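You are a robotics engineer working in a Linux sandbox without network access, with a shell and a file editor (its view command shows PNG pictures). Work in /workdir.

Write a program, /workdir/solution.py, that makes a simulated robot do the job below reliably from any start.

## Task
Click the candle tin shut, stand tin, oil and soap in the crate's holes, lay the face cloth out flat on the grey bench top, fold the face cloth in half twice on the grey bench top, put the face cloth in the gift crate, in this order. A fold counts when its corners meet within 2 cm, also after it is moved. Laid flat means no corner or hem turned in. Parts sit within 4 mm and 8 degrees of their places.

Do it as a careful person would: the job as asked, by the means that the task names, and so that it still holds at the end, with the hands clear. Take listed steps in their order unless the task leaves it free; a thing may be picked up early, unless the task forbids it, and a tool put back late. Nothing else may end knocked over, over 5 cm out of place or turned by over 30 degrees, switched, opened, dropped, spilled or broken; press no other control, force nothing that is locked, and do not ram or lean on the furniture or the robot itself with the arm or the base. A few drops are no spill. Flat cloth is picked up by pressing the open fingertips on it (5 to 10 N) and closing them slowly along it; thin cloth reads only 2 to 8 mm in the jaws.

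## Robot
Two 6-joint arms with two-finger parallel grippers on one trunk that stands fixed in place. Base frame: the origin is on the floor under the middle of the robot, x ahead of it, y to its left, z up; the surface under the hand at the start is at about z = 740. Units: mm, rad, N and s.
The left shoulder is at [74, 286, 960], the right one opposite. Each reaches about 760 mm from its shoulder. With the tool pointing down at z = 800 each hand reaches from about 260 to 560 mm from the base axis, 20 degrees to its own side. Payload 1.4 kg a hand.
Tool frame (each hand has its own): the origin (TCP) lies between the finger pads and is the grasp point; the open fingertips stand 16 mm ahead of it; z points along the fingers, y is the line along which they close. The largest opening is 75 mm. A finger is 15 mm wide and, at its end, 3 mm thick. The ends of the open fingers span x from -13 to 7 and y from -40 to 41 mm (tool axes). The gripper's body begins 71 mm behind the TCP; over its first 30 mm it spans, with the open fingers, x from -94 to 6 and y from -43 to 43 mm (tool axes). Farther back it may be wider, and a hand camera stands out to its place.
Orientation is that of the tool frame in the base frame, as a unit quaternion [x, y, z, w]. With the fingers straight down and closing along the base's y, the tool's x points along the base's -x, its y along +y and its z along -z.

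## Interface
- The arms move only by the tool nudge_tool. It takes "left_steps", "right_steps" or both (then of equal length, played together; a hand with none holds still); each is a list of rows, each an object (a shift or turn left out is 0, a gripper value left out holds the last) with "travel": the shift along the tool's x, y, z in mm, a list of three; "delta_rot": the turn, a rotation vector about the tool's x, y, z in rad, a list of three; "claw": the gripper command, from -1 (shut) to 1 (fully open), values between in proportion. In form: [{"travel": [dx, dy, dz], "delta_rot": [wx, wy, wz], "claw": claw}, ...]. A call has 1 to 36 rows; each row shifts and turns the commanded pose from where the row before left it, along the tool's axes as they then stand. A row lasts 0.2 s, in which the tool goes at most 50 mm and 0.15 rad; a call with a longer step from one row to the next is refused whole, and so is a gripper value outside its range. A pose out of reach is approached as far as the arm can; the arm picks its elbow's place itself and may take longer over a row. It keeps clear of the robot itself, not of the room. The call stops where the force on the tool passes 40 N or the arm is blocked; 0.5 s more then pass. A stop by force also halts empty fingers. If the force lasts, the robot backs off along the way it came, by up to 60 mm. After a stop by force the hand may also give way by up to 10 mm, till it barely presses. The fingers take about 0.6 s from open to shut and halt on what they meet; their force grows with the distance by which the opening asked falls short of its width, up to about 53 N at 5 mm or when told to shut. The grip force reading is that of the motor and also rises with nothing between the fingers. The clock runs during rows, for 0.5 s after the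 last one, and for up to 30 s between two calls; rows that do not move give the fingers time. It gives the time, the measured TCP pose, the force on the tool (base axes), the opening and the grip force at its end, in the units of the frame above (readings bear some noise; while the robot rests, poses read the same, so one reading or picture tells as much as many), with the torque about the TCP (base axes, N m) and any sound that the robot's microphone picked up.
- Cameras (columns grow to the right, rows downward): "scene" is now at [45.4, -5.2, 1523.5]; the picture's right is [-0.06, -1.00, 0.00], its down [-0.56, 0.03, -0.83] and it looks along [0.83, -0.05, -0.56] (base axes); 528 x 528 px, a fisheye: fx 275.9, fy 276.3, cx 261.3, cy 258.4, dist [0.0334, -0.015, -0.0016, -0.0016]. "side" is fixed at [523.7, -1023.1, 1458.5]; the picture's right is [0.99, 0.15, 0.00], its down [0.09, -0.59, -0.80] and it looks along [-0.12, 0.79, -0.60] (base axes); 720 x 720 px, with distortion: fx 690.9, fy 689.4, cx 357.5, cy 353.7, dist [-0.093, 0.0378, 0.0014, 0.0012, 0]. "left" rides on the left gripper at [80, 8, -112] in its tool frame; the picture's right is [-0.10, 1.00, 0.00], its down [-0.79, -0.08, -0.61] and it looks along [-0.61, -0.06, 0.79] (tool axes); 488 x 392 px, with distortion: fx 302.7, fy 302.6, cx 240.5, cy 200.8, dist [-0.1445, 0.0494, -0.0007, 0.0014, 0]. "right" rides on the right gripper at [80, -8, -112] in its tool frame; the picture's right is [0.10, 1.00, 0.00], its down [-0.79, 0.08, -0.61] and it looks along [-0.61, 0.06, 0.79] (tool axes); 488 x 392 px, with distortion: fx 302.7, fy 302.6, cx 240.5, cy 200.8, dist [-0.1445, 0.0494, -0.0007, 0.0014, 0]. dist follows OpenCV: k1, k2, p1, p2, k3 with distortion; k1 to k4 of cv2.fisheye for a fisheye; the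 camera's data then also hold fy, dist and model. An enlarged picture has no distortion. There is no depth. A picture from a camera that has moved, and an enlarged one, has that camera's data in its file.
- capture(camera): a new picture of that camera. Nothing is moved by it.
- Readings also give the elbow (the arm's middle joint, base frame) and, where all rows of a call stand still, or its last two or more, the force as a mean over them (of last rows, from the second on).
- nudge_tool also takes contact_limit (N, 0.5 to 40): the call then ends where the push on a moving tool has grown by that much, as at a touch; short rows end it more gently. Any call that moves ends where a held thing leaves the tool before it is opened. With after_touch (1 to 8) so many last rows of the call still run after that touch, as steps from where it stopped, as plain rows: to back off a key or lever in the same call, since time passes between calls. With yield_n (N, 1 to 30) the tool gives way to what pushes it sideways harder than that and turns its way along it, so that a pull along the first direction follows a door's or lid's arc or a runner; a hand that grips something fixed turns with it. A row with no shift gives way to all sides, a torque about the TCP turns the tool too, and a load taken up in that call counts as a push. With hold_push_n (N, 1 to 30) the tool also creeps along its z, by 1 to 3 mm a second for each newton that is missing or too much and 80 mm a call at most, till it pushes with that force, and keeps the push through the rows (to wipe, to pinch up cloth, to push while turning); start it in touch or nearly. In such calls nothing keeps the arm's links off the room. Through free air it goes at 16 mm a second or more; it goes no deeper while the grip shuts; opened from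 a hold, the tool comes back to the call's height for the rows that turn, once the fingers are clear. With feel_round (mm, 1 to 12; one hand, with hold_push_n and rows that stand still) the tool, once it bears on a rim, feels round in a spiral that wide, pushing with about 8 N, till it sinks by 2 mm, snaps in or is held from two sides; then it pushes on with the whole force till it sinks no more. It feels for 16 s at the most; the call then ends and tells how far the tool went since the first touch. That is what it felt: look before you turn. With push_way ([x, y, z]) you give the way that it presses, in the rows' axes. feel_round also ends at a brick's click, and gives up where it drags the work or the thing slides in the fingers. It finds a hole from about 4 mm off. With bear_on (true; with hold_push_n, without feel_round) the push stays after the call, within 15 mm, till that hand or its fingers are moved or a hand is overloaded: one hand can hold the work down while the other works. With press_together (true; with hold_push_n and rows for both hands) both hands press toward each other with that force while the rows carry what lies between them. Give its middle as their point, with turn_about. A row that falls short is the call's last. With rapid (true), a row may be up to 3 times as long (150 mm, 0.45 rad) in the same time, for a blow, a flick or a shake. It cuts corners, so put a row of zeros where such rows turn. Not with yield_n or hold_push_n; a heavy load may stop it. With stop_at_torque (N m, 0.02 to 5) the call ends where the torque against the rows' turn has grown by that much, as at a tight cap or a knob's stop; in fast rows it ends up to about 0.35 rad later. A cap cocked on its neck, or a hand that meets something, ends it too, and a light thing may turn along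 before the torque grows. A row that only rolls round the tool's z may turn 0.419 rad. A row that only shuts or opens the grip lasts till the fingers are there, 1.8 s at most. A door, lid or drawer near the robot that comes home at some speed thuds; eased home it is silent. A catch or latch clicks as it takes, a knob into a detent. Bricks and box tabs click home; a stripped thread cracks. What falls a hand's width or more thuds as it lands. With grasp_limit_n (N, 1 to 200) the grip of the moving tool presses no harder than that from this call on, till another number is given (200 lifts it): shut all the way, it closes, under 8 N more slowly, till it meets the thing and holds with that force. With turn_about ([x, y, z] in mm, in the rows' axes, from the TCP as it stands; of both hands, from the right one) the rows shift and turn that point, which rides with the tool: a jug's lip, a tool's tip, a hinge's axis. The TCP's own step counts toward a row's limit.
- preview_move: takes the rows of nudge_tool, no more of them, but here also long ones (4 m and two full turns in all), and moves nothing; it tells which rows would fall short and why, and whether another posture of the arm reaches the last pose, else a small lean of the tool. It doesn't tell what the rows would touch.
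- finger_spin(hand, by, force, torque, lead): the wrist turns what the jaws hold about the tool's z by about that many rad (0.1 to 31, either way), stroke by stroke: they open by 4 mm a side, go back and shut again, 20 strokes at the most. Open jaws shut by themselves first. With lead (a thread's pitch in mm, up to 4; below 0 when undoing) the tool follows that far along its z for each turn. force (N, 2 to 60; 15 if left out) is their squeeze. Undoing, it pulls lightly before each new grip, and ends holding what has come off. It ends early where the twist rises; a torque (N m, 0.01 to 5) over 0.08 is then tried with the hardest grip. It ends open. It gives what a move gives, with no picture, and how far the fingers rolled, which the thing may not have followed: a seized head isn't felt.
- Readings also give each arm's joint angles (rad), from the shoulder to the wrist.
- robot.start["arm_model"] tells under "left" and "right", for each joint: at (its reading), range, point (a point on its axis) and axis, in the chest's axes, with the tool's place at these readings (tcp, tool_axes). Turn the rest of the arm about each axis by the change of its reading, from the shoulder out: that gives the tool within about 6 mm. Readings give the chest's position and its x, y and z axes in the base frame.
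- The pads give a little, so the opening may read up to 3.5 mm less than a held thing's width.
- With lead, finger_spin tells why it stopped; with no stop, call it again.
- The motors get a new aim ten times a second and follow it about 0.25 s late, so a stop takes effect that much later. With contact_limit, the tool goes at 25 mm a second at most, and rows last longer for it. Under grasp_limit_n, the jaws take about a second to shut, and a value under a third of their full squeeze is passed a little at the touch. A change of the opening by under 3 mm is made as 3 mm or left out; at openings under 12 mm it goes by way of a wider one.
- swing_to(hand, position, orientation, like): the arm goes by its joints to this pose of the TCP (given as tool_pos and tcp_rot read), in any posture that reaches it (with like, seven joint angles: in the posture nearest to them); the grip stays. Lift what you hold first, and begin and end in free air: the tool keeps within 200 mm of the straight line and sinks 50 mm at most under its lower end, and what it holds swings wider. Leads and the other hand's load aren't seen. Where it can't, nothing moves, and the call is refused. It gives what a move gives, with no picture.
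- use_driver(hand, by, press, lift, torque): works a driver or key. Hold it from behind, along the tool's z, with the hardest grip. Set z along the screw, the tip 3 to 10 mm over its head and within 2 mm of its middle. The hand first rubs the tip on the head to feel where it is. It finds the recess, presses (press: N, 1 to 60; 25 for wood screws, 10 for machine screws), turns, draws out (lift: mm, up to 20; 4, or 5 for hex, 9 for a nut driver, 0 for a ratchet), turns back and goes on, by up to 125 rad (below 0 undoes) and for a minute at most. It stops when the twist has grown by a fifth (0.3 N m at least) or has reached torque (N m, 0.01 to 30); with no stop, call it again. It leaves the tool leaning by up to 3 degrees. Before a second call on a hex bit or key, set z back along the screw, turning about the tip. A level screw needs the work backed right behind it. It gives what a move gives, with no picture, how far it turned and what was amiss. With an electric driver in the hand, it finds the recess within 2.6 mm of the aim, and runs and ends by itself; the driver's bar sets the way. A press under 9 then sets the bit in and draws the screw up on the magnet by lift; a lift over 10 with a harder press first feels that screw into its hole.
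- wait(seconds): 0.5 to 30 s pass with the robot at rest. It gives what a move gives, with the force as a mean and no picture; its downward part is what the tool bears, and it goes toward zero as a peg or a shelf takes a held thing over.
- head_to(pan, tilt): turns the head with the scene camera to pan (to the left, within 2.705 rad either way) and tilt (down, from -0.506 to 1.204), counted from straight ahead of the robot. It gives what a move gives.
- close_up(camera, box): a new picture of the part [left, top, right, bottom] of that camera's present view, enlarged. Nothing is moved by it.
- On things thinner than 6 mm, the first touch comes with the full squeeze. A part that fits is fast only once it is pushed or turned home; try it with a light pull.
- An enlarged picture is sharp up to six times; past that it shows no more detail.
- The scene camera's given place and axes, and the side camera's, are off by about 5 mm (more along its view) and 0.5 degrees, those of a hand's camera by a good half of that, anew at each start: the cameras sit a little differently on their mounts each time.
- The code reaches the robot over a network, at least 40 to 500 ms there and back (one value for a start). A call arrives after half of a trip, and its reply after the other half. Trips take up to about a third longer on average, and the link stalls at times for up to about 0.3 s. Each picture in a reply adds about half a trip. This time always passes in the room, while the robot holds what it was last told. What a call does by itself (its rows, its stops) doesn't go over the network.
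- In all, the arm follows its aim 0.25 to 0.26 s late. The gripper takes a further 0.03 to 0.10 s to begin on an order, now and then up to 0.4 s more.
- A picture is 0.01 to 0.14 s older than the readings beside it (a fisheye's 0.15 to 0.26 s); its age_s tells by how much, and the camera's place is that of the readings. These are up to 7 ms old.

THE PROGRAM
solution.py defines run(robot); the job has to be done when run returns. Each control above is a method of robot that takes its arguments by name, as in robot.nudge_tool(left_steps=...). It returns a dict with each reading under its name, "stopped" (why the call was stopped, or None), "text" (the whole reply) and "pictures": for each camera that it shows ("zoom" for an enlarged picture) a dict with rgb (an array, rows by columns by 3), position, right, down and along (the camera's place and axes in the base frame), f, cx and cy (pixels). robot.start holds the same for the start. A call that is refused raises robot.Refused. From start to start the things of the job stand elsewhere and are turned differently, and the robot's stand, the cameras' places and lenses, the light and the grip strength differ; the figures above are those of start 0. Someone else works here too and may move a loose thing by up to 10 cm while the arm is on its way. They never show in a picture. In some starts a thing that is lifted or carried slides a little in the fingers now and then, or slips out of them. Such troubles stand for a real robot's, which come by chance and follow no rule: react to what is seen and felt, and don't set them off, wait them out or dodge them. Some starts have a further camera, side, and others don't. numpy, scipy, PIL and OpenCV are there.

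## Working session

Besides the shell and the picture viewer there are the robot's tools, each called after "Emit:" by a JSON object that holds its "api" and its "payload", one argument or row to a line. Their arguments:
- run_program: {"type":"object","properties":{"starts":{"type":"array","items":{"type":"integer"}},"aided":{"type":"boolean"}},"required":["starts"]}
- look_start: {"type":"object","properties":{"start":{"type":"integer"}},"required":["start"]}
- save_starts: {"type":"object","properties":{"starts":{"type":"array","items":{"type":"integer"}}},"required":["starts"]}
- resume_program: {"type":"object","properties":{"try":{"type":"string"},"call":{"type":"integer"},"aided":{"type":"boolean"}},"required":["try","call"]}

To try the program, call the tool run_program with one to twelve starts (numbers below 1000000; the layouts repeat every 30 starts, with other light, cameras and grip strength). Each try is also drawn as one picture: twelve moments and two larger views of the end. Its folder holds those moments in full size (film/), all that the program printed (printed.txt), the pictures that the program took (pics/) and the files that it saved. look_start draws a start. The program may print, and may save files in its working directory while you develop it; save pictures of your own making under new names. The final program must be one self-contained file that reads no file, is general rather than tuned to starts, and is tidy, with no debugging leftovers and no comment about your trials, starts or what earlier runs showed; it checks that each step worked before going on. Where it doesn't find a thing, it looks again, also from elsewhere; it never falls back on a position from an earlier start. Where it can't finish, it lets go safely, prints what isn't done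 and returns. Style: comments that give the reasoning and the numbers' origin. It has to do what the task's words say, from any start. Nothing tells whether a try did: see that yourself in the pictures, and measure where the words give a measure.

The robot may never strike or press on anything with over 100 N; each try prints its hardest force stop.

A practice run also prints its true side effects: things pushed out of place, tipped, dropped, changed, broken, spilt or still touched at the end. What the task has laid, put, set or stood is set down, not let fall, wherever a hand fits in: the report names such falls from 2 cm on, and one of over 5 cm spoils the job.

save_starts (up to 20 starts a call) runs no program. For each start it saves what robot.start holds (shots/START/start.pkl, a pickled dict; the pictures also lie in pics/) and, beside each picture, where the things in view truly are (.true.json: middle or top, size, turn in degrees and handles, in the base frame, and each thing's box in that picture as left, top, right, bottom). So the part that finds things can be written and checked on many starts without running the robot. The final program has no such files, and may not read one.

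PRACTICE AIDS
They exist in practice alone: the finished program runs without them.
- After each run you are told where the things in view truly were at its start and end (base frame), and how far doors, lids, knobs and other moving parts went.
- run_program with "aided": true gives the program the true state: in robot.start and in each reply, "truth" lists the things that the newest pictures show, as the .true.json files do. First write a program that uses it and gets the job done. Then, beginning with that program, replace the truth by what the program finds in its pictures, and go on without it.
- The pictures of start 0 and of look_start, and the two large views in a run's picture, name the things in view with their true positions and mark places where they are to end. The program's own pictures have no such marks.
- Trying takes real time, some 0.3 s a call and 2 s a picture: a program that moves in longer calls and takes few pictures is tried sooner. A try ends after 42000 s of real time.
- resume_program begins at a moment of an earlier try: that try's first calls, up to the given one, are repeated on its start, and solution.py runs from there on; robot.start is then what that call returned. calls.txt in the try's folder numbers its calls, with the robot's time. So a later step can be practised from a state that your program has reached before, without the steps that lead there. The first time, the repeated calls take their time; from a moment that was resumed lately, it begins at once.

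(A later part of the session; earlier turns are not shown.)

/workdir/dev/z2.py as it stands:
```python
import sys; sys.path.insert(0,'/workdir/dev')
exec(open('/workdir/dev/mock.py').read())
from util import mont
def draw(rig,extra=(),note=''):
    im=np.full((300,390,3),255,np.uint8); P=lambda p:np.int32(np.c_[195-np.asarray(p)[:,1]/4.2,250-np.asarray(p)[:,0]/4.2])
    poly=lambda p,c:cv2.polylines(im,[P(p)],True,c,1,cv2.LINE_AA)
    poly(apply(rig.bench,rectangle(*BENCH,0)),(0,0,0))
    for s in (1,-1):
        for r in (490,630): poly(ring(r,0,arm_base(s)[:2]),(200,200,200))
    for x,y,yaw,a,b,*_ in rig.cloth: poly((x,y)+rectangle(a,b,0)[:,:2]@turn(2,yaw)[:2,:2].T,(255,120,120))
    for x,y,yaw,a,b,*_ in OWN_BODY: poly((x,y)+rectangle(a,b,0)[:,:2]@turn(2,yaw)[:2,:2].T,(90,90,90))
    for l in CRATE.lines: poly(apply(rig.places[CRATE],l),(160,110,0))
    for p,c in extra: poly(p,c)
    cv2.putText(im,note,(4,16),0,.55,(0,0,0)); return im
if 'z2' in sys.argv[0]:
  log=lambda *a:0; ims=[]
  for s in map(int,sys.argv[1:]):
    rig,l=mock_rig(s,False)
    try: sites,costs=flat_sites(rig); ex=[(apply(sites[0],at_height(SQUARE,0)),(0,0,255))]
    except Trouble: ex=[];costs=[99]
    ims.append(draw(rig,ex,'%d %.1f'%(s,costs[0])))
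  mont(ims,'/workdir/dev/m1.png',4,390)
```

```bash
cd /workdir; cat dev/s2.py dev/try.py dev/common.py dev/a1.py; cat dev/f5.py
```

```text
def run(robot):
    rig=restore(robot); rig.note(rig.robot.wait(seconds=.5)); rig.overview(); v=variant('s2')
    opening,inset,push,steps=ARGS
    idx=IDX; ia,ib,ic,id_=idx; order=[ic,ib,ia,id_]
    crate=rig.places[CRATE]; C=true_corners(rig)[order]; c=apply(inv(crate),C)[3]; sg=np.sign(c[:2]-BAY[:2])
    corner=np.array([60 if sg[0]>0 else -136,96*sg[1]]); out=crate[:2,:2]*sg
    def state(tag,arm=None):
        cr=true_thing(rig.truth,'crate'); P=apply(inv(crate),true_corners(rig)[order]); Q=(P[:,:2]-corner)*sg
        print(tag,ints(np.c_[Q,P[:,2]-5]),'S %.0f'%norm(Q[:,None]-Q).max(),'tip',arm and ints((apply(inv(crate),fingertips(arm.T))[:2]-corner)*sg),arm and ints(arm.force),cr and cr['centre'][:2])
    state('start'); top=(c[:2]-corner)*sg; W=lambda q,h:at_height(apply(crate,at_height(corner+sg*q,0))[:2],TABLE+h)
    plans=[]; inset0=inset
    for arm,off,tilt in product(rig.arms,np.arange(-3,3.2,.3),(0,.2,.4,.55,.7)):
        line=bearing(W(top,0)-arm_base(arm.side))+off; inset=inset0+abs(heading(line+np.pi/2)@out)*opening/2
        tips=np.array([W(top-inset,85),W(top-inset,33),W(3-inset,33),W(3-inset,85)])
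        if tilt and abs(off)>1: continue
        way,cost=reaching(arm,tips,tool(line,tilt),np.array([1,0,0,1]))
        if cost[1:3].max()<.03 and np.isfinite(cost.sum()):
            room=rig.room(arm,way,opening,rig.other(arm).rest,rig.things()+[rig.wall()]).min()
            if room>-1: plans.append((tilt-min(room,8)/30+abs(off)/20+inset.max()/100,arm,way,room))
    _,arm,way,room=min(plans,key=lambda p:p[0]); print(arm.name,fmt(way[1]),room)
    rig.travel({arm:way[0]},opening); rig.move({arm:way[1]},16); push_down(rig,arm,push,7); state('pressed',arm)
    at=top
    for s in steps:
        end=shifted(arm.T,W(np.zeros(2)+s,0)-W(at,0)); at=np.zeros(2)+s
        rig.play({arm:np.concatenate([between(arm.T,end,int(norm((end-arm.T)[:3,3])/4)+2),[end]])},hold_push_n=push,push_way=downward([arm])); state('over %d'%s,arm)
    rig.move({arm:[shifted(arm.T,UP*15),shifted(arm.T,UP*55)]},15); state('lifted',arm)
    view,=look_down(rig,{arm:W(np.zeros(2)-15,20)}); show(view,true_corners(rig),'down'); state('end')
IDX=[0, 3, 2, 1]
ARGS=56.,22,4.,(-20,-5,2,9)
def place_items(rig):
    G=gauge(rig)
    for n,th in (('candle tin',OPEN_TIN),('bottle',OIL),('cube',SOAP),('lid',LID)):
        t=true_thing(rig.start['truth'],n)
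        if t: rig.places[th]=G@standing(t['centre'],np.radians(t['yaw']))
def cp(rig,tag,**kw): rig.park(); rig.note(rig.robot.wait(seconds=.5)); gauge(rig); checkpoint(rig,tag,tc=DEBUG['tc'],**kw)
def spread_of(rig):
    C=true_corners(rig)[:,:2]; return norm(C[:,None]-C).max() if len(C) else 0
def mark(rig,tag,**kw): gauge(rig); checkpoint(rig,tag,tc=DEBUG['tc'],**kw)
def cycle(rig,n):
    DEBUG['side']=1; dry='dry' in DEBUG; log('CYCLE',n,wall())
    anew=isinstance(rig.trouble,NoWay); make_room(rig); o=lay_flat(rig,anew); mark(rig,'flat%d'%n); budget()
    try: corners=fold_once(rig,o)
    finally: trace(rig,'after')
    ia,ib,ic,id_=DEBUG['idx']; log('SEEN1',ints(corners-true_corners(rig)[[ic,ib,ia,id_],:2])); mark(rig,'half%d'%n,idx=DEBUG['idx'],corners=corners)
    stack=check_fold(rig,fold_again(rig,corners),(0,0,1,1),0); mark(rig,'quarter%d'%n,idx=DEBUG['idx'],stack=tuple(stack))
    if spread_of(rig)>36 and not dry: return
    log('VAR3',0,0)
    check_fold(rig,stow(rig,stack),(1,1,1,1),0); mark(rig,'stowed%d'%n)
def run(robot):
    DEBUG['wall']=6600
    if STATE: rig=restore(robot); rig.note(rig.robot.wait(seconds=.5))
    else:
        rig=Rig(robot); survey(rig); mark(rig,'cal')
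        try:
            with rig.attempt(): fill_crate(rig)
        except Timeout: pass
        mark(rig,'filled'); log('FILLED',wall())
    try:
        for n in range(5):
            with rig.attempt(): cycle(rig,n)
            DEBUG.pop('frame',0)
            if 'dry' in DEBUG or wall()>min(5800,DEBUG['wall']): break
    except Timeout: log('TIMEOUT')
    if rig.crate_home is not None:
        with rig.attempt(): restore_crate(rig)
    with rig.attempt(): rig.park()
    print('done',rig.time,round(wall()))
_log=log
def log(*a):
    _log(*a)
    if a[0]=='trouble' and isinstance(a[1],str):
        DEBUG['bugs']=DEBUG.get('bugs',0)+1
        if DEBUG['bugs']>=3: DEBUG['wall']=0
import sys; sys.path.insert(0,'/workdir/dev')
exec(open('/workdir/dev/f4.py').read())
from util import mont
import re
exec(open('/workdir/dev/z2.py').read().split("from util import mont")[1].split("if 'z2'")[0])
look_round=lambda *a:0; log=lambda *a:0; ims=[]
def heap(rig,l):
    c=l['cloth']; C=np.array(c['own_corners'])[:,:2]; P=np.vstack([C,ring(85,0,c['centre'][:2])[:,:2]])
    o=Outline.__new__(Outline); o.rim=along_loop(cv2.convexHull(P.astype(np.float32))[:,0].astype(float)[::1],2.)[0]; o.centre=o.rim.mean(0); return o.solids()
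class Got(BaseException): pass
def watch(rig,carry,*a): raise Got(carry)
def clear_cloth(rig): out.append('CLEAR'); rig.cloth=[]
for s in eval(sys.argv[1]):
    rig,l=mock_rig(s,True); t=time.time(); out=[]; ex=[(apply(l[CRATE],CRATE.lines[0]),(200,200,120))]
    try:
        if len(rig.places)<5: rig,l=mock_rig(s,False)
        else: rigid(rig); out=[o for o in out if 'SLIDE' in o]+['max tilt %d'%max(int(re.search(r' [lr](\d+)/',o)[1]) for o in out if 'SLIDE' not in o)]
        rig.cloth=heap(rig,l); c=room_costs(rig,rig.places[CRATE][None])[0]; out.append('room %.1f'%c)
        make_room(rig); sites,costs=flat_sites(rig); m=apply(sites[0],(135,0,0))[:2]; yaw=wrap(yaw_of(sites[0])+.3,QUARTER)-.3; ex.append((apply(sites[0],HEMS),(0,0,255)))
        out.append('flat %s %.0f %.1f'%(ints(m),np.degrees(yaw),costs[0])); F=standing(m,yaw); cs=apply(F,at_height([(-148,148),(-148,-148),(148,-148),(148,148)],0))[:,:2]
        a,b,c,d=cs; ahead=F[:2,0]; room = min((apply(inv(rig.bench), at_height([a + d, b + c], 0) / 2)[:, 0].min() + BENCH[0] - 30) / (ahead @ rig.bench[:2, 0]), (c + d)[0] / 2 - 75 - 450)
        carry,drag=next(((cy,dr) for dr in list(np.arange(min(room,130),25,-25))+[0] for cy in [plan_first_fold(rig,cs,dr,-7.5)] if cy),(None,0))
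        tl=lambda cy:' '.join('%s%.0f/%.0f'%(a.name[0],*np.degrees(tool_angles(h.R))[:2]) for a,h in cy.holds.items())+' %.2f'%cy.cost
        if not carry: raise Trouble('no fold 1')
        out.append('f1 drag %.0f %s'%(drag,tl(carry))); cs=np.array([c,c,d-9*F[:2,1],d])-(drag+11)*ahead
        P=apply(F,at_height([(-148,148),(-148,-148),(148,-148),(148,148)],0))[:,:2]; K=[Corner(P[k],unit(P[k-3]-P[k]),unit(P[k-1]-P[k]),QUARTER,2,0) for k in range(4)]; o=type('o',(),dict(area=CLOTH**2))
        0 and out.append('hem '+' '.join('%.1f'%c.cost if c else '-' for k in range(4) for c in [plan_hem_lay(rig,o,K[k],K[k-3],sites,costs)])+' turn '+' '.join('%.1f'%c.cost if c else '-' for k in range(4) for c in [plan_turn_over(rig,K[k],K[k-3],sites,costs)]))
        carry,stack=plan_second_fold(rig,cs); out.append('f2 '+tl(carry)); rig.cloth=[solid(standing(stack.corners.mean(0)-75*stack.axes.sum(0),bearing(stack.axes[0])),(-78,78),(-78,78),(0,35))]
        try: stow(rig,stack)
        except Got as g: carry=g.args[0]
        out.append('st '+tl(carry))
        o=type('o',(),dict(centre=apply(rig.places[CRATE],BAY)[:2])); f=plan_fetch(rig,o,m); out.append('fetch '+(tl(f) if f else 'NONE'))
        if carry: ex.append((apply(carry.site,rectangle(75,75,0,(26,-8))),(0,160,0))); ex.append((apply(carry.start,rectangle(75,75,0,(20,-8))),(0,160,0)))
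    except Trouble as e: out.append('TROUBLE %s'%e)
    print(s,' | '.join(out),'%.0f s'%(time.time()-t),flush=True); ims.append(draw(rig,ex,str(s)))
mont(ims,'/workdir/dev/m1.png',5,310)
```

```bash
cd /workdir; cat src/50_placing.py
```

```text
# -------------------------------------------------- moving the small things
# How high on each thing the fingertips reach. On the tin and the bottle they stay above the
# crate's rim when these stand in their holes, and on the soap above the block.
GRIP_HEIGHT = {LID: 2.5, OPEN_TIN: 20.0, TIN: 38.0, OIL: 36.0, SOAP: 20.5}
TILTS = np.array([0, 0.15, 0.3, 0.42, 0.54, 0.65, 0.75, 0.84, 0.92, 1.0])
SQUEEZE = 45.0                      # holds against a push of about 22 N
IN_HAND = np.array([3, 3, 3, 0.02, 0.03, 0.03])     # how a thing may shift in the fingers

# The arm, its TCP's pose in the thing's frame as it takes it and as it sets it down, and the target.
Transfer = namedtuple("Transfer", "arm take give target cost")


def grips_on(thing, askew=False):
    """TCP poses in a thing's frame, by tilt and azimuth, with the lowest part of the fingertips on
    its axis. A cube that is taken askew turns its faces to the jaws as they shut."""
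    azimuths = np.arange(4) * np.pi / 2 if thing.square and not askew else np.arange(24) * np.pi / 12
    R = tool(azimuths, TILTS[:, None])
    edge = np.minimum(TILTS / 0.7, 0.7)[:, None, None]
    return pose(UP * (GRIP_HEIGHT[thing] + 6 * (1 - edge) * abs(R[..., 2:, 0])) - FINGERTIP * R[..., 2] - 6 * edge * R[..., 0], R)


def backed(T, by, up=0.0):
    """A hand's pose drawn back along its fingers, and raised."""
    return shifted(T, up * UP - by * T[..., :3, 2])


def hovering(T, thing):
    """The pose from which a hand looks at a thing before it takes it at T."""
    return backed(T, thing.height - GRIP_HEIGHT[thing] + 32, 12)


def grip_costs(rig, arm, T, opening, but):
    """What it costs to have a hand at the poses T, and a little above and behind; infinite where
    the arm doesn't reach or touches something."""
    slack = np.minimum(arm.slack(T), np.minimum(arm.slack(backed(T, 0, 35)), arm.slack(backed(T, 55, 25))))
    cost, within = np.full(slack.shape, np.inf), slack > 0.04
    if within.any():
        hand, T = hand_spheres(arm.side, opening), T[within]
        solids = rig.things(but) + rig.cloth + [rig.wall()]
        room = np.min([rig.room(arm, T, opening, rig.other(arm).rest, solids),
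                       gap(moved_spheres(backed(T, 30, 8), hand), solids),
                       arm.leeway(backed(T, 0, 10)), arm.leeway(backed(T, 50, 12)),
                       gap(moved_spheres(T, hand[hand[:, 2] < -20]), rig.furniture()) - 2], 0)
        cost[within] = np.where(room > 1.5, np.maximum(10 - room, 0) / 20 + 1.5 * np.maximum(0.3 - slack[within], 0), np.inf)
    return cost


def plan_transfer(rig, thing, targets, costs=(0.0,), start=None, askew=False, most_tilt=1.0):
    """The cheapest Transfer of a thing, from its place or from `start`, to one of the targets, or
    None. An upright hand is the stiffest, so tilt costs."""
    takes, gives, plans = grips_on(thing, askew), grips_on(thing), []
    start, width = rig.places[thing] if start is None else start, 2 * thing.radius
    for arm in rig.arms:
        taking = grip_costs(rig, arm, start @ takes, min(width * (1 + 0.35 * askew) + 14, WIDE_OPEN), [thing])
        taking += np.where(abs((start @ takes)[..., 2, 1]) < 0.1, 0, np.inf)        # the jaws stay level
        if askew:
            taking += np.array([0, 0.1, 0.4, np.inf, 0.4, 0.1] * 4)
        for target, extra in zip(targets, costs) if np.isfinite(taking.min()) else ():
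            giving = grip_costs(rig, arm, target @ gives, width + 7, [thing] + [OPEN_TIN] * (thing is LID))
            total = np.where(TILTS <= most_tilt, TILTS, np.inf) + taking.min(1) + giving.min(1) + extra
            k = np.argmin(total)
            plans.append(Transfer(arm, takes[k, np.argmin(taking[k])], gives[k, np.argmin(giving[k])], target, total[k]))
    return min([plan for plan in plans if np.isfinite(plan.cost)], key=lambda plan: plan.cost, default=None)


def plan_move(rig, thing, towards, avoid=()):
    """A Transfer of a thing to a free spot of the bench, in the head's sight and near a point."""
    grid = np.stack(np.meshgrid(*[np.arange(50 - half, half - 45, 25) for half in BENCH]), -1).reshape(-1, 2)
    spots = apply(rig.bench, at_height(grid, 10))
    room = distance(spots, rig.things(but=[thing]) + rig.cloth + list(avoid)) - thing.radius
    costs = norm(spots[:, :2] - towards[:2]) / 300 + np.maximum(60 - room, 0) / 50
    costs += np.maximum(np.min([norm((spots - arm_base(side))[:, :2]) for side in (1, -1)], 0) - 450, 0) / 150
    best = [k for k in np.argsort(costs) if room[k] > 22 and distance(spots[k] + 120 * UP, OWN_BODY) > 90][:60:6]
    targets = [standing(spots[k], bearing(spots[k] - arm_base(np.sign(spots[k, 1]) or 1))) for k in best]
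    return plan_transfer(rig, thing, targets, costs[best]) or thing.square and plan_transfer(
        rig, thing, targets, costs[best], askew=True) or None


def settle(rig, arm, T, **options):
    """Goes to a pose, and then takes out what the soft joints have left."""
    return rig.move({arm: T}, 20, **options) or norm((T - arm.T)[:3, 3]) > 0.4 and rig.move({arm: T})


def take(rig, thing, plan):
    """Looks at a thing from just above, grips it and lifts it."""
    arm, width, known = plan.arm, 2 * thing.radius, rig.places[thing]
    opening = min(width * (1.35 if thing.square else 1) + 16, WIDE_OPEN)
    rig.travel({arm: hovering(known @ plan.take, thing), rig.other(arm): rig.other(arm).rest}, WIDE_OPEN)
    fit = locate(rig, rig.hand_close_view(arm, apply(known, thing.middle), 75), thing, [known], 20, 4, 0.42)
    if fit is None or norm((fit.T - known)[:3, 3]) > 16:
        del rig.places[thing]
        raise Trouble(f"the {thing.name} is not where it was")
    rig.places[thing] = T = fit.T if thing.square or lean_of(known) > 0.6 else pose(fit.T[:3, 3], known[:3, :3])
    rig.move({arm: backed(T @ plan.take, thing.height - GRIP_HEIGHT[thing] + 8, 3)}, 20, opening)
    if settle(rig, arm, T @ plan.take, contact_limit=8):
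        rig.move({arm: hovering(T @ plan.take, thing)}, 20)
        raise Trouble(f"the fingers met something on their way to the {thing.name}")
    rig.still([arm], [-1, None], grasp_limit_n=SQUEEZE)
    log("gripped", thing.name, arm.opening, "off", (inv(arm.T) @ T @ plan.take)[:3, 3], arm.force)  #D
    if abs(arm.opening + 1.5 - width) > 4:
        release(rig, arm, thing)
        raise Trouble(f"the {thing.name} is not squarely in the fingers")
    # The jaws centre it, and its own turn no longer matters: it counts as held the way it is to be set down.
    arm.held, arm.grip = thing, inv(arm.T) @ rig.places.pop(thing) @ plan.take @ inv(plan.give)
    arm.grip[1, 3] = 0.0
    arm.grip[:3, :3] = plan.give[:3, :3].T
    rig.move({arm: [backed(arm.T, 0, 10), backed(arm.T, 15, 35)]}, 15)
    check_hold(rig, arm)


def release(rig, arm, thing):
    """Opens the fingers just clear of a thing and draws them back."""
    arm.held = None
    rig.still([arm], [claw_for(max(arm.opening + 1.5, 2 * thing.radius) + 7), None], grasp_limit_n=200)
    T = arm.T
    if rig.move({arm: [backed(T, 12, 8), hovering(T, thing)]}, 15):
        rig.move({arm: backed(T, 12, thing.height + 15)}, 15)


def check_hold(rig, arm):
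    """Measures how the thing sits in the fingers, where it may have slid or swung."""
    thing, T = arm.held, arm.T @ arm.grip
    if arm.opening < 2 * thing.radius - 6:
        raise Trouble(f"the {thing.name} slipped out of the fingers")
    view = rig.hand_close_view(arm, apply(T, thing.middle), 62)
    if thing is LID and OPEN_TIN in rig.places:     # copper before copper shows no outline
        view.screens += [apply(rig.places[OPEN_TIN], 1.15 * hull) for hull in OPEN_TIN.hulls]
    evidence, spread = evidence_for(rig, view, thing), IN_HAND * (1, 1, 1, 1, 1, thing.square)
    fit = max([fit_edges(view, thing, T, spread, (), None, 2.5), fit_edges(view, thing, T, spread, (), evidence, 13),
               fit_edges(view, thing, T, spread * (3, 1, 3, 1, 5, 1), (), evidence, 20)],
              key=lambda fit: fit.share - 0.015 * norm((fit.T - T)[:3, 3]) - lean_of(inv(T) @ fit.T))
    log("hold", thing.name, fit.share, "shift", (fit.T - T)[:3, 3], "lean", np.degrees(lean_of(fit.T)), np.sqrt(np.diag(fit.covariance))[:3])  #D
    if fit.share > 0.35:
        arm.grip = inv(arm.T) @ fit.T


def sight_base(rig, arm, base, spot, guess=np.eye(4)):
    """Measures the crate or the open tin from close by. Gives the small move from where it is known
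    to be to where this hand sees it, for which `guess` is a first try, and how well that fits."""
    known, others = rig.places[base], rig.things(but=[base]) + rig.cloth * (arm.held is None)
    view = rig.hand_close_view(arm, spot, 130 if base is CRATE else 60)
    view.screens += arm.held.bodies(arm.T @ arm.grip) if arm.held else []
    if base is CRATE:
        fit = max([fit_edges(view, base, snap_edges(view, base, guess @ known, others, reach), PLACED, others, None, 4)
                   for reach in (5, 10, 20)], key=lambda fit: fit.share - 0.01 * norm((fit.T - guess @ known)[:3, 3]))
    else:
        fit = locate(rig, view, base, [known], 14, 3)
    if fit is None:
        return guess, 0.0
    seen = fit.T if base is CRATE else pose(fit.T[:3, 3], known[:3, :3])
    log("seat", base.name, fit.share, "shift", apply(seen @ inv(known), spot) - spot, np.degrees([yaw_of(fit.T) - yaw_of(known), lean_of(fit.T)]))  #D
    return seen @ inv(known), fit.share


def leading(T, push):
    """The aim at which a hand stays at T while it pushes straight down with so many newtons. Its
    wrist is soft, so a tilted hand would else shove the work away along its fingers."""
    lead = 2.3 * push * T[..., 2:3, 2] * T[..., :3, 2] * (1, 1, 0)
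    return pose(T[..., :3, 3] + lead, rotmat(np.cross(lead, UP) / 240) @ T[..., :3, :3])


def push_down(rig, arm, push, rows, before=0.0):
    """Lowers a hand till it pushes with a force, or changes its push from what it was before."""
    T = arm.T
    track = between(T, leading(T, push - before), 4)[np.minimum(np.arange(rows), 3)]
    rig.play({arm: track}, hold_push_n=push, push_way=downward([arm]))
    log("pushed", push, (arm.T - T)[:3, 3], arm.force, rig.heard)  #D


def set_down(rig, arm, target):
    """Stands the held thing on the bench and lets go."""
    thing = arm.held
    rig.travel({arm: backed(target @ inv(arm.grip), 10, 30)})
    check_hold(rig, arm)
    rig.move({arm: backed(target @ inv(arm.grip), 0, 9)}, 10, contact_limit=12)
    push_down(rig, arm, 2.0, 7)
    rig.places[thing] = standing((arm.T @ arm.grip)[:2, 3], yaw_of(arm.T @ arm.grip))
    release(rig, arm, thing)


def give_up_hold(rig, arm, back):
    """After trouble: puts what the hand still holds back at the place that it came from."""
    if arm.held and arm.opening > 2 * arm.held.radius - 6:
        rig.move({arm: backed(arm.T, 10, 25)}, 12)
        set_down(rig, arm, back)
    elif arm.held:
        arm.held = None
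        rig.still([arm], [1, None], grasp_limit_n=200)


def carry_to(rig, thing, plan, deliver):
    """Takes a thing and has `deliver` set it down; if that fails it is put back, wholly on the bench."""
    inside = np.r_[BENCH - thing.radius - 6, 0]
    spot = apply(rig.bench, np.clip(apply(inv(rig.bench), rig.places[thing][:3, 3]), -inside, inside))
    back = standing(spot[:2], yaw_of(rig.places[thing] @ plan.take @ inv(plan.give)))
    log("transfer", thing.name, plan.arm.name, fmt(rig.places[thing] @ plan.take), "->", fmt(plan.target @ plan.give), plan.cost)  #D
    try:
        take(rig, thing, plan)
        deliver(rig, plan.arm, plan.target)
    finally:
        give_up_hold(rig, plan.arm, back)


def move_thing(rig, thing, towards, avoid=()):
    """Moves a thing nearer to a point; or, if no hand gets at it, one of its neighbours away from it."""
    place = rig.places[thing]
    gaps = {other: norm((T - place)[:2, 3]) for other, T in rig.places.items() if other is not CRATE and not is_seated(rig, other)}
    for other in sorted(gaps, key=gaps.get):
        around = [solid(place, z=(-10, 100), radius=125)] * (other is not thing)
        plan = gaps[other] < 140 and plan_move(rig, other, towards, list(avoid) + around)
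        if plan:
            return carry_to(rig, other, plan, set_down)
    raise NoWay(f"no hand can move the {thing.name}")


def entries(rig, arm, target, mouth):
    """Ways into a seat whose mouth lies so far above the target, the easiest first. Its play is
    under 1 mm, less than the arm's error. So the thing is tipped, and its low edge is let down 4 mm
    clear of the rim, swept against it, righted, and eased off it again. The soft wrist takes up
    what the sweep goes too far. The arm errs most along its reach, so that is the way to sweep."""
    thing, ways = arm.held, []
    slant, outward = np.sqrt(2) if thing.square else 1.0, bearing(target[:3, 3] - arm_base(arm.side))
    reach, tip = slant * thing.radius, 0.21 if thing is OIL else 0.16
    corners = yaw_of(target) + np.pi / 4 + np.arange(4) * np.pi / 2
    for angle in corners if thing.square else outward + np.arange(8) * np.pi / 4:
        low = at_height(heading(angle), 0)
        sweep = -low if thing is LID else low       # a lid goes round its neck
        keys = [(-4 * slant, 4, tip), (8, 4, tip), (6, 4, 0), (-5, 4, 0), (0, 4, 0), (-4, -6, tip), (0, -8, tip)]
        way = np.array([pose(target[:3, 3] + reach * low + out * sweep + (mouth + up) * UP, rotmat(lean * np.cross(UP, low)))
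                        @ pose(-reach * low, target[:3, :3]) @ inv(arm.grip) for out, up, lean in keys])
        hand = moved_spheres(way, hand_spheres(arm.side, arm.opening))
        room = min(gap(hand, rig.things(but=[OPEN_TIN]) + rig.furniture()).min(), arm.leeway(way).min() + 2, 6)
        ease = min(room / 6, arm.slack(way).min() / 0.12)
        if ease > 0:
            ways.append((ease + 0.3 * np.cos(2 * (angle - outward)) + 0.05 * sweep[:2] @ heading(outward), way[:5]))
    ways.sort(key=lambda pair: -pair[0])
    return [way for _, way in ways[:4]] or [backed(target @ inv(arm.grip), 0, mouth + 4)[None].repeat(5, 0)]


def put_in(rig, arm, base, target, mouth):
    """Sets the held thing into its seat on the crate or the open tin. Both are measured in the same
    hand's pictures, so that the arm's errors drop out. The joints have some play, so a correction
    is checked by another look. Gives the target as seen."""
    spot = target[:3, 3] if base is CRATE else apply(rig.places[base], base.middle)
    for attempt in range(4):
        over = backed(target @ inv(arm.grip), 45, mouth + 10)
        if attempt:
            rig.move({arm: [backed(arm.T, 0, 24), over]}, 15)
        else:
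            rig.travel({arm: over})
        check_hold(rig, arm)
        shift, share = sight_base(rig, arm, base, spot)
        if share < 0.45:
            raise Trouble(f"the {base.name} is not where it was")
        seen = shift @ target
        ways = entries(rig, arm, seen, mouth)
        way = ways[attempt % len(ways)]
        rig.move({arm: [backed(way[0], 4, 14), way[0]]}, 12)
        for _ in range(3 * (base is CRATE)):
            better, fit = sight_base(rig, arm, base, spot, shift)
            if fit < min(share - 0.08, 0.72):       # from so near, too little of the crate may show
                break
            way, seen = better @ target @ inv(seen) @ way, better @ target
            aside = at_height(heading(bearing(way[0, :3, 3] - arm_base(arm.side)) + np.pi / 2), 0)
            miss = (way[0] - arm.T)[:3, 3] @ aside
            log("  aim", (way[0] - arm.T)[:3, 3], miss)  #D
            if abs(miss) < 1.3:
                break
            rig.move({arm: shifted(arm.T, miss * aside)})
        way = leading(shifted(way, UP * (arm.T - way[0])[2, 3]), 3.0)
        keys = [arm.T, *way[[0, 0, 1, 2, 3, 4, 4]]]
        track = np.concatenate([between(A, B, n) for A, B, n in zip(keys, keys[1:], (1, 4, 7, 5, 8, 3, 3))])
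        rig.play({arm: track}, hold_push_n=3.0, push_way=downward([arm]))
        log("entered", arm.held.name, len(ways), np.degrees(tool_angles(way[0, :3, :3]) - tool_angles(way[-1, :3, :3])), (arm.T @ arm.grip - seen)[:3, 3], np.degrees(lean_of(arm.T @ arm.grip)), arm.force)  #D
        if (arm.T @ arm.grip - seen)[2, 3] < 7:
            return seen
    raise Trouble(f"the {arm.held.name} did not go into its place")


def insert(rig, arm, target):
    """Stands the held thing in its hole, and looks that it is there."""
    thing = arm.held
    seen = put_in(rig, arm, CRATE, target, CRATE.BLOCK_TOP - CRATE.FLOOR)
    seen = shifted(seen, (arm.T @ arm.grip - seen)[:3, 3] * (1, 1, 0))      # the sweep may have dragged the crate
    release(rig, arm, thing)
    view, others = rig.hand_close_view(arm, apply(seen, thing.middle), 62), rig.things(but=[CRATE])
    others += CRATE.solids(seen @ inv(target) @ rig.places[CRATE])
    fit = max([fit_edges(view, thing, seen, PLACED / 2, others, evidence, window)
               for evidence, window in ((None, 4), (evidence_for(rig, view, thing), 13))], key=lambda fit: fit.share)
    log("seated", thing.name, fit.share, (fit.T - seen)[:3, 3], np.degrees(lean_of(fit.T)))  #D
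    if fit.share < 0.3 or norm((fit.T - seen)[:3, 3]) > 11:
        raise Trouble(f"the {thing.name} is not seen standing in its hole")
    rig.places[thing] = target


def push_home(rig, arm, before, pushes):
    """Pushes with one force after the other till a click is heard, and takes the push off again."""
    for push in pushes:
        if "snap" not in rig.heard:
            push_down(rig, arm, push, 10, before)
            before = push
    push_down(rig, arm, 1.0, 7, before)
    return "snap" in rig.heard


def put_lid_on(rig, arm, target):
    """Sets the held lid on the tin, and pushes it home as hard as the fingers hold it."""
    rig.heard = ""
    put_in(rig, arm, OPEN_TIN, target, OPEN_TIN.height - LID_SEAT)
    rig.lid_on, rig.tin_shut = True, push_home(rig, arm, 3.0, (11, 19))
    rig.places[TIN] = rig.places.pop(OPEN_TIN)
    release(rig, arm, LID)


def press_lid(rig):
    """Presses the middle of the lid with the shut fingers, harder and harder, till it clicks."""
    known, presses = rig.places[TIN], shifted(grips_on(LID), UP * (TIN.height - GRIP_HEIGHT[LID]))
    costs = np.array([grip_costs(rig, arm, known @ presses, WIDE_OPEN, [TIN]) + TILTS[:, None] for arm in rig.arms])
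    if not np.isfinite(costs.min()):
        raise NoWay("no hand can press on the lid")
    k, tilt, azimuth = np.unravel_index(np.argmin(costs), costs.shape)
    arm, press = rig.arms[k], presses[tilt, azimuth]
    rig.travel({arm: backed(known @ press, 25, 12), rig.other(arm): rig.other(arm).rest}, WIDE_OPEN)
    fit = locate(rig, rig.hand_close_view(arm, apply(known, TIN.middle), 75), TIN, [known], 20, 4)
    if fit is None:
        del rig.places[TIN]
        raise Trouble("the tin is not where it was")
    T = pose(fit.T[:3, 3], known[:3, :3]) @ press
    rig.move({arm: backed(T, 0, 12)}, 20, 0.0, rest=2)
    push_down(rig, arm, 4.0, 8)
    rig.tin_shut = push_home(rig, arm, 4.0, (19, 25, 30))
    rig.move({arm: [backed(T, 0, 14), backed(T, 25, 16)]}, 15)
    if not rig.tin_shut:
        raise Trouble("the lid did not click")
```

```bash
cd /workdir; cat src/55_cloth_sight.py; cat src/15_things.py
```

```text
# -------------------------------------------------------- seeing the cloth
CLOTH = 296.0                       # the length of its side, measured lying flat
LAYER = 6.0                         # how much each layer adds to a stack's height

# A corner of the outline: its place, the directions of the two edges that leave it (the cloth lies
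# anticlockwise of the first), their angle, how much it looks like a real one, and where it is on the rim.
Corner = namedtuple("Corner", "xy first second angle merit index")


def fitted_line(points):
    centre = points.mean(0)
    return centre, np.linalg.svd(points - centre, full_matrices=False)[2][0]


def crossing(a, b):
    return a[0] + a[1] * cross2(b[0] - a[0], b[1]) / (cross2(a[1], b[1]) + 1e-9)


def cloth_mask(view):
    """The cloth's pixels; they end where its colour has fallen to half."""
    pink = view.mask("pink") & view.over_bench(120)
    found, labels = blobs(cv2.morphologyEx(pink.astype(np.uint8), cv2.MORPH_OPEN, np.ones((3, 3))))
    if not found or found[0][0] < 60:
        raise Trouble("the cloth is not to be seen")
    pink, strength = labels == found[0][2], view.tones[1]
    nearby = cv2.dilate(np.minimum(strength, np.median(strength[pink])) * pink, np.ones((5, 5)))
    found, labels = blobs(pink & (strength > 0.5 * nearby))
    return labels == found[0][2]


def border(mask):
    """The smoothed outline of a mask's largest part."""
    contours = cv2.findContours(mask.astype(np.uint8), cv2.RETR_EXTERNAL, cv2.CHAIN_APPROX_NONE)[0]
    return gaussian_filter1d(max(contours, key=len)[:, 0].astype(float), 1.5, axis=0, mode="wrap")


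class Outline:
    """The cloth in plan, for a stack of so many layers. `rim` runs anticlockwise round it, a point
    every 2 mm. Its foot lies where the picture's outline, cast on its bottom and on its top, overlaps."""

    def __init__(self, view, layers=1, floor=TABLE):
        self.view, self.mask = view, cloth_mask(view)
        contour = border(self.mask)
        self.whole = view.within(contour, 2).all()
        casts = [view.on_level(contour, floor + z)[:, :2] for z in (1, layers * LAYER - 1)]
        low = casts[0].min(0) - 5
        shape = np.ceil(np.minimum(casts[0].max(0) + 5 - low, 1000) * 2).astype(int)[::-1]
        foot, top = [cv2.fillPoly(np.zeros(shape, np.uint8), [np.int32((cast - low) * 16)], 1, shift=3) for cast in casts]
        rim = border(foot & top) / 2 + low
        twice = cross2(rim, np.roll(rim, -1, 0))
        self.area = abs(twice.sum()) / 2
        self.centre = twice @ (rim + np.roll(rim, -1, 0)) / (3 * twice.sum())
        self.rim = along_loop(rim if twice.sum() > 0 else rim[::-1], 2.0)[0]

    def solids(self):
        """Boxes round five slices of it: a low skirt each, and a core as high as a loose heap."""
        _, size, yaw = cv2.minAreaRect(self.rim.astype(np.float32))
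        frame = standing(self.centre, np.radians(yaw + 90 * (size[1] > size[0])))
        x, y, _ = apply(inv(frame), at_height(self.rim, TABLE)).T
        cuts, boxes = np.linspace(x.min(), x.max(), 6), []
        for low, high in zip(cuts, cuts[1:]):
            across = y[(x >= low - 1) & (x <= high + 1)]
            boxes.append(solid(frame, (low, high), (across.min(), across.max()), (0, 16)))
            if np.ptp(across) > 36:
                boxes.append(solid(frame, np.clip((low, high), cuts[0] + 15, cuts[-1] - 15),
                                   (across.min() + 15, across.max() - 15), (0, 45)))
        return boxes

    def along(self, first, last):
        return self.rim[np.arange(first, last + 1) % len(self.rim)]

    @cached_property
    def relief(self):
        """How fast the shade changes within the cloth (a share per mm); zero where it lies flat."""
        scale = self.view.scale(at_height(self.centre, TABLE))
        inner = (depth_in(self.mask) > 3 * scale).astype(np.float32)
        shade = np.log(self.view.tones[2] + 0.05)
        shade = cv2.GaussianBlur(shade * inner, (0, 0), 2 * scale) / (cv2.GaussianBlur(inner, (0, 0), 2 * scale) + 1e-6)
        return np.hypot(*np.gradient(shade)) * scale * (depth_in(self.mask) > 5 * scale)

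    def roughness(self, xy, radius):
        around = xy + np.concatenate([ring(r, 0, n=24)[:, :2] for r in np.arange(3, radius, 3)])
        return np.percentile(self.view.sample(self.relief, self.view.pixels(at_height(around, TABLE + LAYER))), 95)

    @cached_property
    def corners(self):
        """A real corner is pointed, has straight edges, and mostly lies flat; a fold's end is round."""
        ahead, behind = np.roll(self.rim, -11, 0) - self.rim, np.roll(self.rim, 11, 0) - self.rim
        bend = wrap(bearing(ahead) - bearing(-behind))
        peaks = (bend > 0.6) & (bend >= np.max([np.roll(bend, k) for k in range(-10, 11)], 0))
        found = []
        for i in np.nonzero(peaks)[0]:
            sides = [self.along(i + 4, i + 20), self.along(i - 20, i - 4)[::-1]]
            lines = [fitted_line(side) for side in sides]
            first, second = [way * np.sign(way @ (side[-1] - side[0])) for (_, way), side in zip(lines, sides)]
            angle, apex = (bearing(second) - bearing(first)) % (2 * np.pi), crossing(*lines)
            near = self.along(i - 6, i + 6)
            point = near[np.argmin(near @ unit(first + second))]
            blunt = norm(apex - point) * np.sin(angle / 2)
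            wavy = max(cross2(side - centre, way).std() for side, (centre, way) in zip(sides, lines))
            rough = self.roughness(point + 30 * unit(first + second), 28)
            merit = norm(point - self.centre) / 60 - blunt / 3 - wavy / 2 - min(rough / 0.03, 1) - 4 * max(angle - 1.7, 0)
            found.append(Corner(point + 1.5 * unit(apex - point), first, second, angle, merit, i))
            DEBUG.setdefault("feat", {})[i] = (blunt, wavy, rough)  #D
        return found

    @cached_property
    def quad(self):
        """Where on the rim its four outermost corners are, anticlockwise."""
        yaw = np.radians(cv2.minAreaRect(self.rim.astype(np.float32))[2])
        return np.argmax(heading(yaw + np.pi / 4 + np.arange(4) * np.pi / 2) @ self.rim.T, 1)

    def edge(self, first, last):
        """The rim between two of its points."""
        return self.along(first, first + (last - first) % len(self.rim))

    @cached_property
    def edges(self):
        return [self.edge(a, b) for a, b in zip(self.quad, np.roll(self.quad, -1))]

    @cached_property
    def sides(self):
        return np.array([norm(edge[-1] - edge[0]) for edge in self.edges])

    def lies_flat(self, slack=14):
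        """A corner or hem turned in, or a pleat, would shorten a side or cost area."""
        points = self.rim[self.quad]
        square = [any(norm(c.xy - p) < 8 and abs(c.angle - np.pi / 2) < 0.3 for c in self.corners) for p in points]
        return (self.whole and all(square) and self.area > 0.96 * CLOTH ** 2 and self.sides.min() > CLOTH - slack
                and abs(norm(points[0] - points[2]) - norm(points[1] - points[3])) < 2 * slack)


def look_at_cloth(rig, layers=1, floor=TABLE):
    """The cloth's outline, with both arms out of the way."""
    rig.park()
    rig.note(rig.robot.wait(seconds=0.5))
    rough = Outline(rig.overview())
    low, high = rough.rim.min(0), rough.rim.max(0)
    outline = Outline(rig.close_view(at_height((low + high) / 2, TABLE), norm(rough.rim - (low + high) / 2).max() + 45),
                      layers, floor)
    rig.cloth = outline.solids()
    show_cloth(rig, outline)  #D
    return outline


def lying_corner(view, guess, ahead, aside, top=LAYER):
    """Where a corner that lies on the bench is, within 25 mm of a guess. `ahead` and `aside` point out
    of the cloth across its two edges, and `top` is its thickness. A hidden edge stays as guessed."""
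    mask, corner, steps = cloth_mask(view), np.array(guess, float), np.arange(-25, 25, 0.5)
    for out, along in ((ahead, aside), (aside, ahead)) * 2:
        # An edge that faces the camera shows its foot against the bench, one that faces away its top.
        z = TABLE + (1.0 if (view.eye[:2] - corner) @ out > 0 else top)
        across = corner - np.arange(6, 34, 3)[:, None, None] * along + steps[:, None] * out
        pixels = view.pixels(at_height(across, z))
        cloth = view.sample(mask, pixels) > 0.5
        bench = (view.sample(view.screened, pixels) == 0) & view.within(pixels) & ~cloth
        ends = [np.nonzero(row)[0][-1] for row in cloth if row.any()]
        ends = [k for k, row in zip(ends, bench[cloth.any(1)]) if row[k + 1:k + 7].sum() == 6]
        if len(ends) >= 3:
            corner += out * np.percentile(steps[ends], 70)      # of staggered layers, the outermost
    return corner


def top_corner(view, envelope, ahead, aside, top):
    """The corner of a stack's top layer, which lies `top` above the bench and up to 40 mm within
    the corner of the whole stack. It is evenly lit, and shades what lies beside it."""
    shade, corner, steps = np.log(view.rgb[..., 0] + 8), np.array(envelope, float), np.arange(-40, 14, 0.25)
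    for (out, along), first in zip(((ahead, aside), (aside, ahead)) * 2, (30, 12, 7, 7)):
        corner += out * ((envelope - corner) @ out)
        across = corner - np.arange(first, first + 14)[:, None, None] * along + steps[:, None] * out
        profile = gaussian_filter1d(np.median(view.sample(shade, view.pixels(at_height(across, TABLE + top))), 0), 1.5)
        drops = np.nonzero(profile[:-8] - profile[8:] > 0.05)[0]
        if len(drops):
            corner += out * steps[drops[0] + 7]
    return corner


def overhead(rig, arm, point, beside):
    """The pose that puts a hand's camera as nearly straight above a point as the arm reaches, with
    the point showing above the fingertips, and how far off the vertical that is; or None."""
    rng, n = np.random.default_rng(5), 12000
    way, off = bearing(point - arm_base(arm.side)), 260 * rng.uniform(0, 1, n) ** 2
    R = tool(way + rng.uniform(-2.1, 2.1, n), rng.uniform(-0.6, 0.5, n), rng.uniform(-0.8, 0.8, n))
    T = pose(point + at_height(-off[:, None] * heading(way), 230) - R @ arm.mount[:3, 3], R)
    across, down, along = apply(inv(T @ arm.mount), [point])[:, 0].T
    good = (abs(across / along) < 0.4) & (abs(down / along + 0.36) < 0.07) & (arm.slack(T) > 0.1)
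    T, off = T[good], off[good]
    for k in np.argsort(off / 15 + abs(arm.joints(T) - arm.joints(arm.T)).max(-1))[:80]:
        if rig.room(arm, T[k], None, beside) > 20:
            return T[k], off[k]
    return None, np.inf


def look_down(rig, points):
    """The hand cameras' views of a point for each given arm. From straight above, no layer hides
    one that sticks out beneath it, and their heights don't matter."""
    goals = {arm: arm.rest for arm in rig.arms}
    for arm, point in points.items():
        goals[arm], off = overhead(rig, arm, point, goals[rig.other(arm)])
        log("look down", arm.name, off)  #D
        if goals[arm] is None:
            raise Trouble("no hand can look at the cloth's corner")
    rig.travel(goals)
    return [rig.hand_close_view(arm, point, 115) for arm, point in points.items()]


# ------------------------------------------------------------------ things

def ring(radius, z, at=(0, 0), n=48):
    return at_height(at + radius * heading(np.arange(n) * 2 * np.pi / n), z)


def rectangle(half_x, half_y, z, at=(0, 0)):
    return at_height(at + np.array([(-1, -1), (1, -1), (1, 1), (-1, 1)]) * (half_x, half_y), z)


def rounded_cube(size, r):
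    grid = np.stack(np.meshgrid(*[(0, 0.4, 1)] * 3), -1).reshape(-1, 3)[1:]
    corner = size / 2 - r + r * unit(grid)
    return np.vstack([corner * (a, b, c) for a in (-1, 1) for b in (-1, 1) for c in (-1, 1)]) + UP * size / 2


def along_loop(corners, spacing):
    """Evenly spaced points on a closed polygon, and its direction at each."""
    sides = np.roll(corners, -1, 0) - corners
    ends = np.cumsum(norm(sides))
    n = max(int(ends[-1] / spacing), 8)
    at = (np.arange(n) + 0.5) * ends[-1] / n
    i = np.searchsorted(ends, at)
    return corners[i] + sides[i] - unit(sides[i]) * (ends[i] - at)[:, None], unit(sides[i])


class Thing:
    """A rigid thing; its frame is at the middle of its foot. `hulls` are its convex pieces, which
    make its outline in a picture, and `lines` the closed edges that may show within that outline."""

    def __init__(self, name, colour, hulls, lines=(), square=False, glass=False):
        self.name, self.colour, self.hulls, self.lines = name, colour, hulls, lines
        self.square, self.glass = square, glass
        corners = np.vstack(hulls)
        self.radius, self.height = corners[:, 0].max(), corners[:, 2].max()
        self.middle = UP * self.height / 2

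    def bodies(self, T):
        return [apply(T, hull) for hull in self.hulls]

    def solids(self, T):
        r = self.radius
        if self.square:
            return [solid(T, (-r, r), (-r, r), (0, self.height))]
        if lean_of(T) > 0.6:
            return [solid(standing(T[:2, 3], bearing(T[:2, 2]), T[2, 3]), (0, self.height), (-r, r), (-r, r))]
        return [solid(T, z=(0, self.height), radius=r)]

    def spheres(self):
        reach = self.radius * (1.3 if self.square else 1.0) - 3
        centres = np.vstack([ring(reach, z, n=12) for z in (3, self.height / 2, self.height - 3)])
        return np.c_[centres, np.full(len(centres), 3.0)]


class Crate(Thing):
    """The crate's x points from the cloth's bay to the block with the holes."""
    X, Y, RIM, WALL, FLOOR = 142.0, 102.0, 40.0, 6.0, 5.0
    BLOCK_X, BLOCK_TOP = 60.0, 22.0

    def __init__(self):
        x, y, w, top = self.X, self.Y, self.WALL, self.BLOCK_TOP
        block = rectangle((x - w - self.BLOCK_X) / 2, y - w, top, ((x - w + self.BLOCK_X) / 2, 0))
        lines = [rectangle(x, y, self.RIM), rectangle(x - w, y - w, self.RIM), block,
                 ring(27.75, top, HOLES["tin"]), ring(14.75, top, HOLES["oil"]),
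                 rectangle(17.8, 17.8, top, HOLES["soap"])]
        super().__init__("crate", "wood", [np.vstack([rectangle(x, y, 0), lines[0]])], lines)

    def solids(self, T):
        x, y, w, high = self.X, self.Y, self.WALL, (0, self.RIM)
        return [solid(T, (-x, x), (-y, y), (0, self.FLOOR)),
                solid(T, (self.BLOCK_X, x), (-y, y), (0, self.BLOCK_TOP)),
                solid(T, (-x, w - x), (-y, y), high), solid(T, (x - w, x), (-y, y), high),
                solid(T, (-x, x), (-y, w - y), high), solid(T, (-x, x), (y - w, y), high)]


# All sizes, and the holes' places in the crate's frame, were measured in enlarged pictures.
# The holes leave 0.75 mm all round each thing.
HOLES = {"tin": np.array([98.0, 60.0]), "oil": np.array([98.0, -7.0]), "soap": np.array([98.0, -66.0])}
CRATE = Crate()
BAY = np.array([(CRATE.BLOCK_X - CRATE.X + CRATE.WALL) / 2, 0.0, CRATE.FLOOR])
LID_SEAT = 40.0                     # the height of the lid's rim on the shut tin
TIN_BODY = np.vstack([ring(26.1, 0), ring(26.85, 0.8), ring(26.85, 40.3)])
LID_SKIN = np.vstack([ring(27.7, 0), ring(27.7, 12.1), ring(26.8, 13.0)])
LID = Thing("lid", "copper", [LID_SKIN])
OPEN_TIN = Thing("open tin", "copper", [TIN_BODY, np.vstack([ring(25.8, 40), ring(25.8, 49.5)])], [ring(23.85, 50)])
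TIN = Thing("tin", "copper", [TIN_BODY, LID_SKIN + UP * LID_SEAT])
OIL = Thing("oil", "blue", [np.vstack([ring(12.8, 0), ring(13.8, 1), ring(13.8, 51), ring(8.3, 60)]),
                            np.vstack([ring(9.65, 62), ring(9.65, 75.1), ring(8.8, 76)])], glass=True)
SOAP = Thing("soap", "green", [rounded_cube(34, 2.1)], square=True)
BENCH = np.array([265.0, 540.0])    # half its depth and length; its frame's x points to the wall
BENCH_TOP = Thing("bench", "grey", [rectangle(*BENCH, 0)])
```

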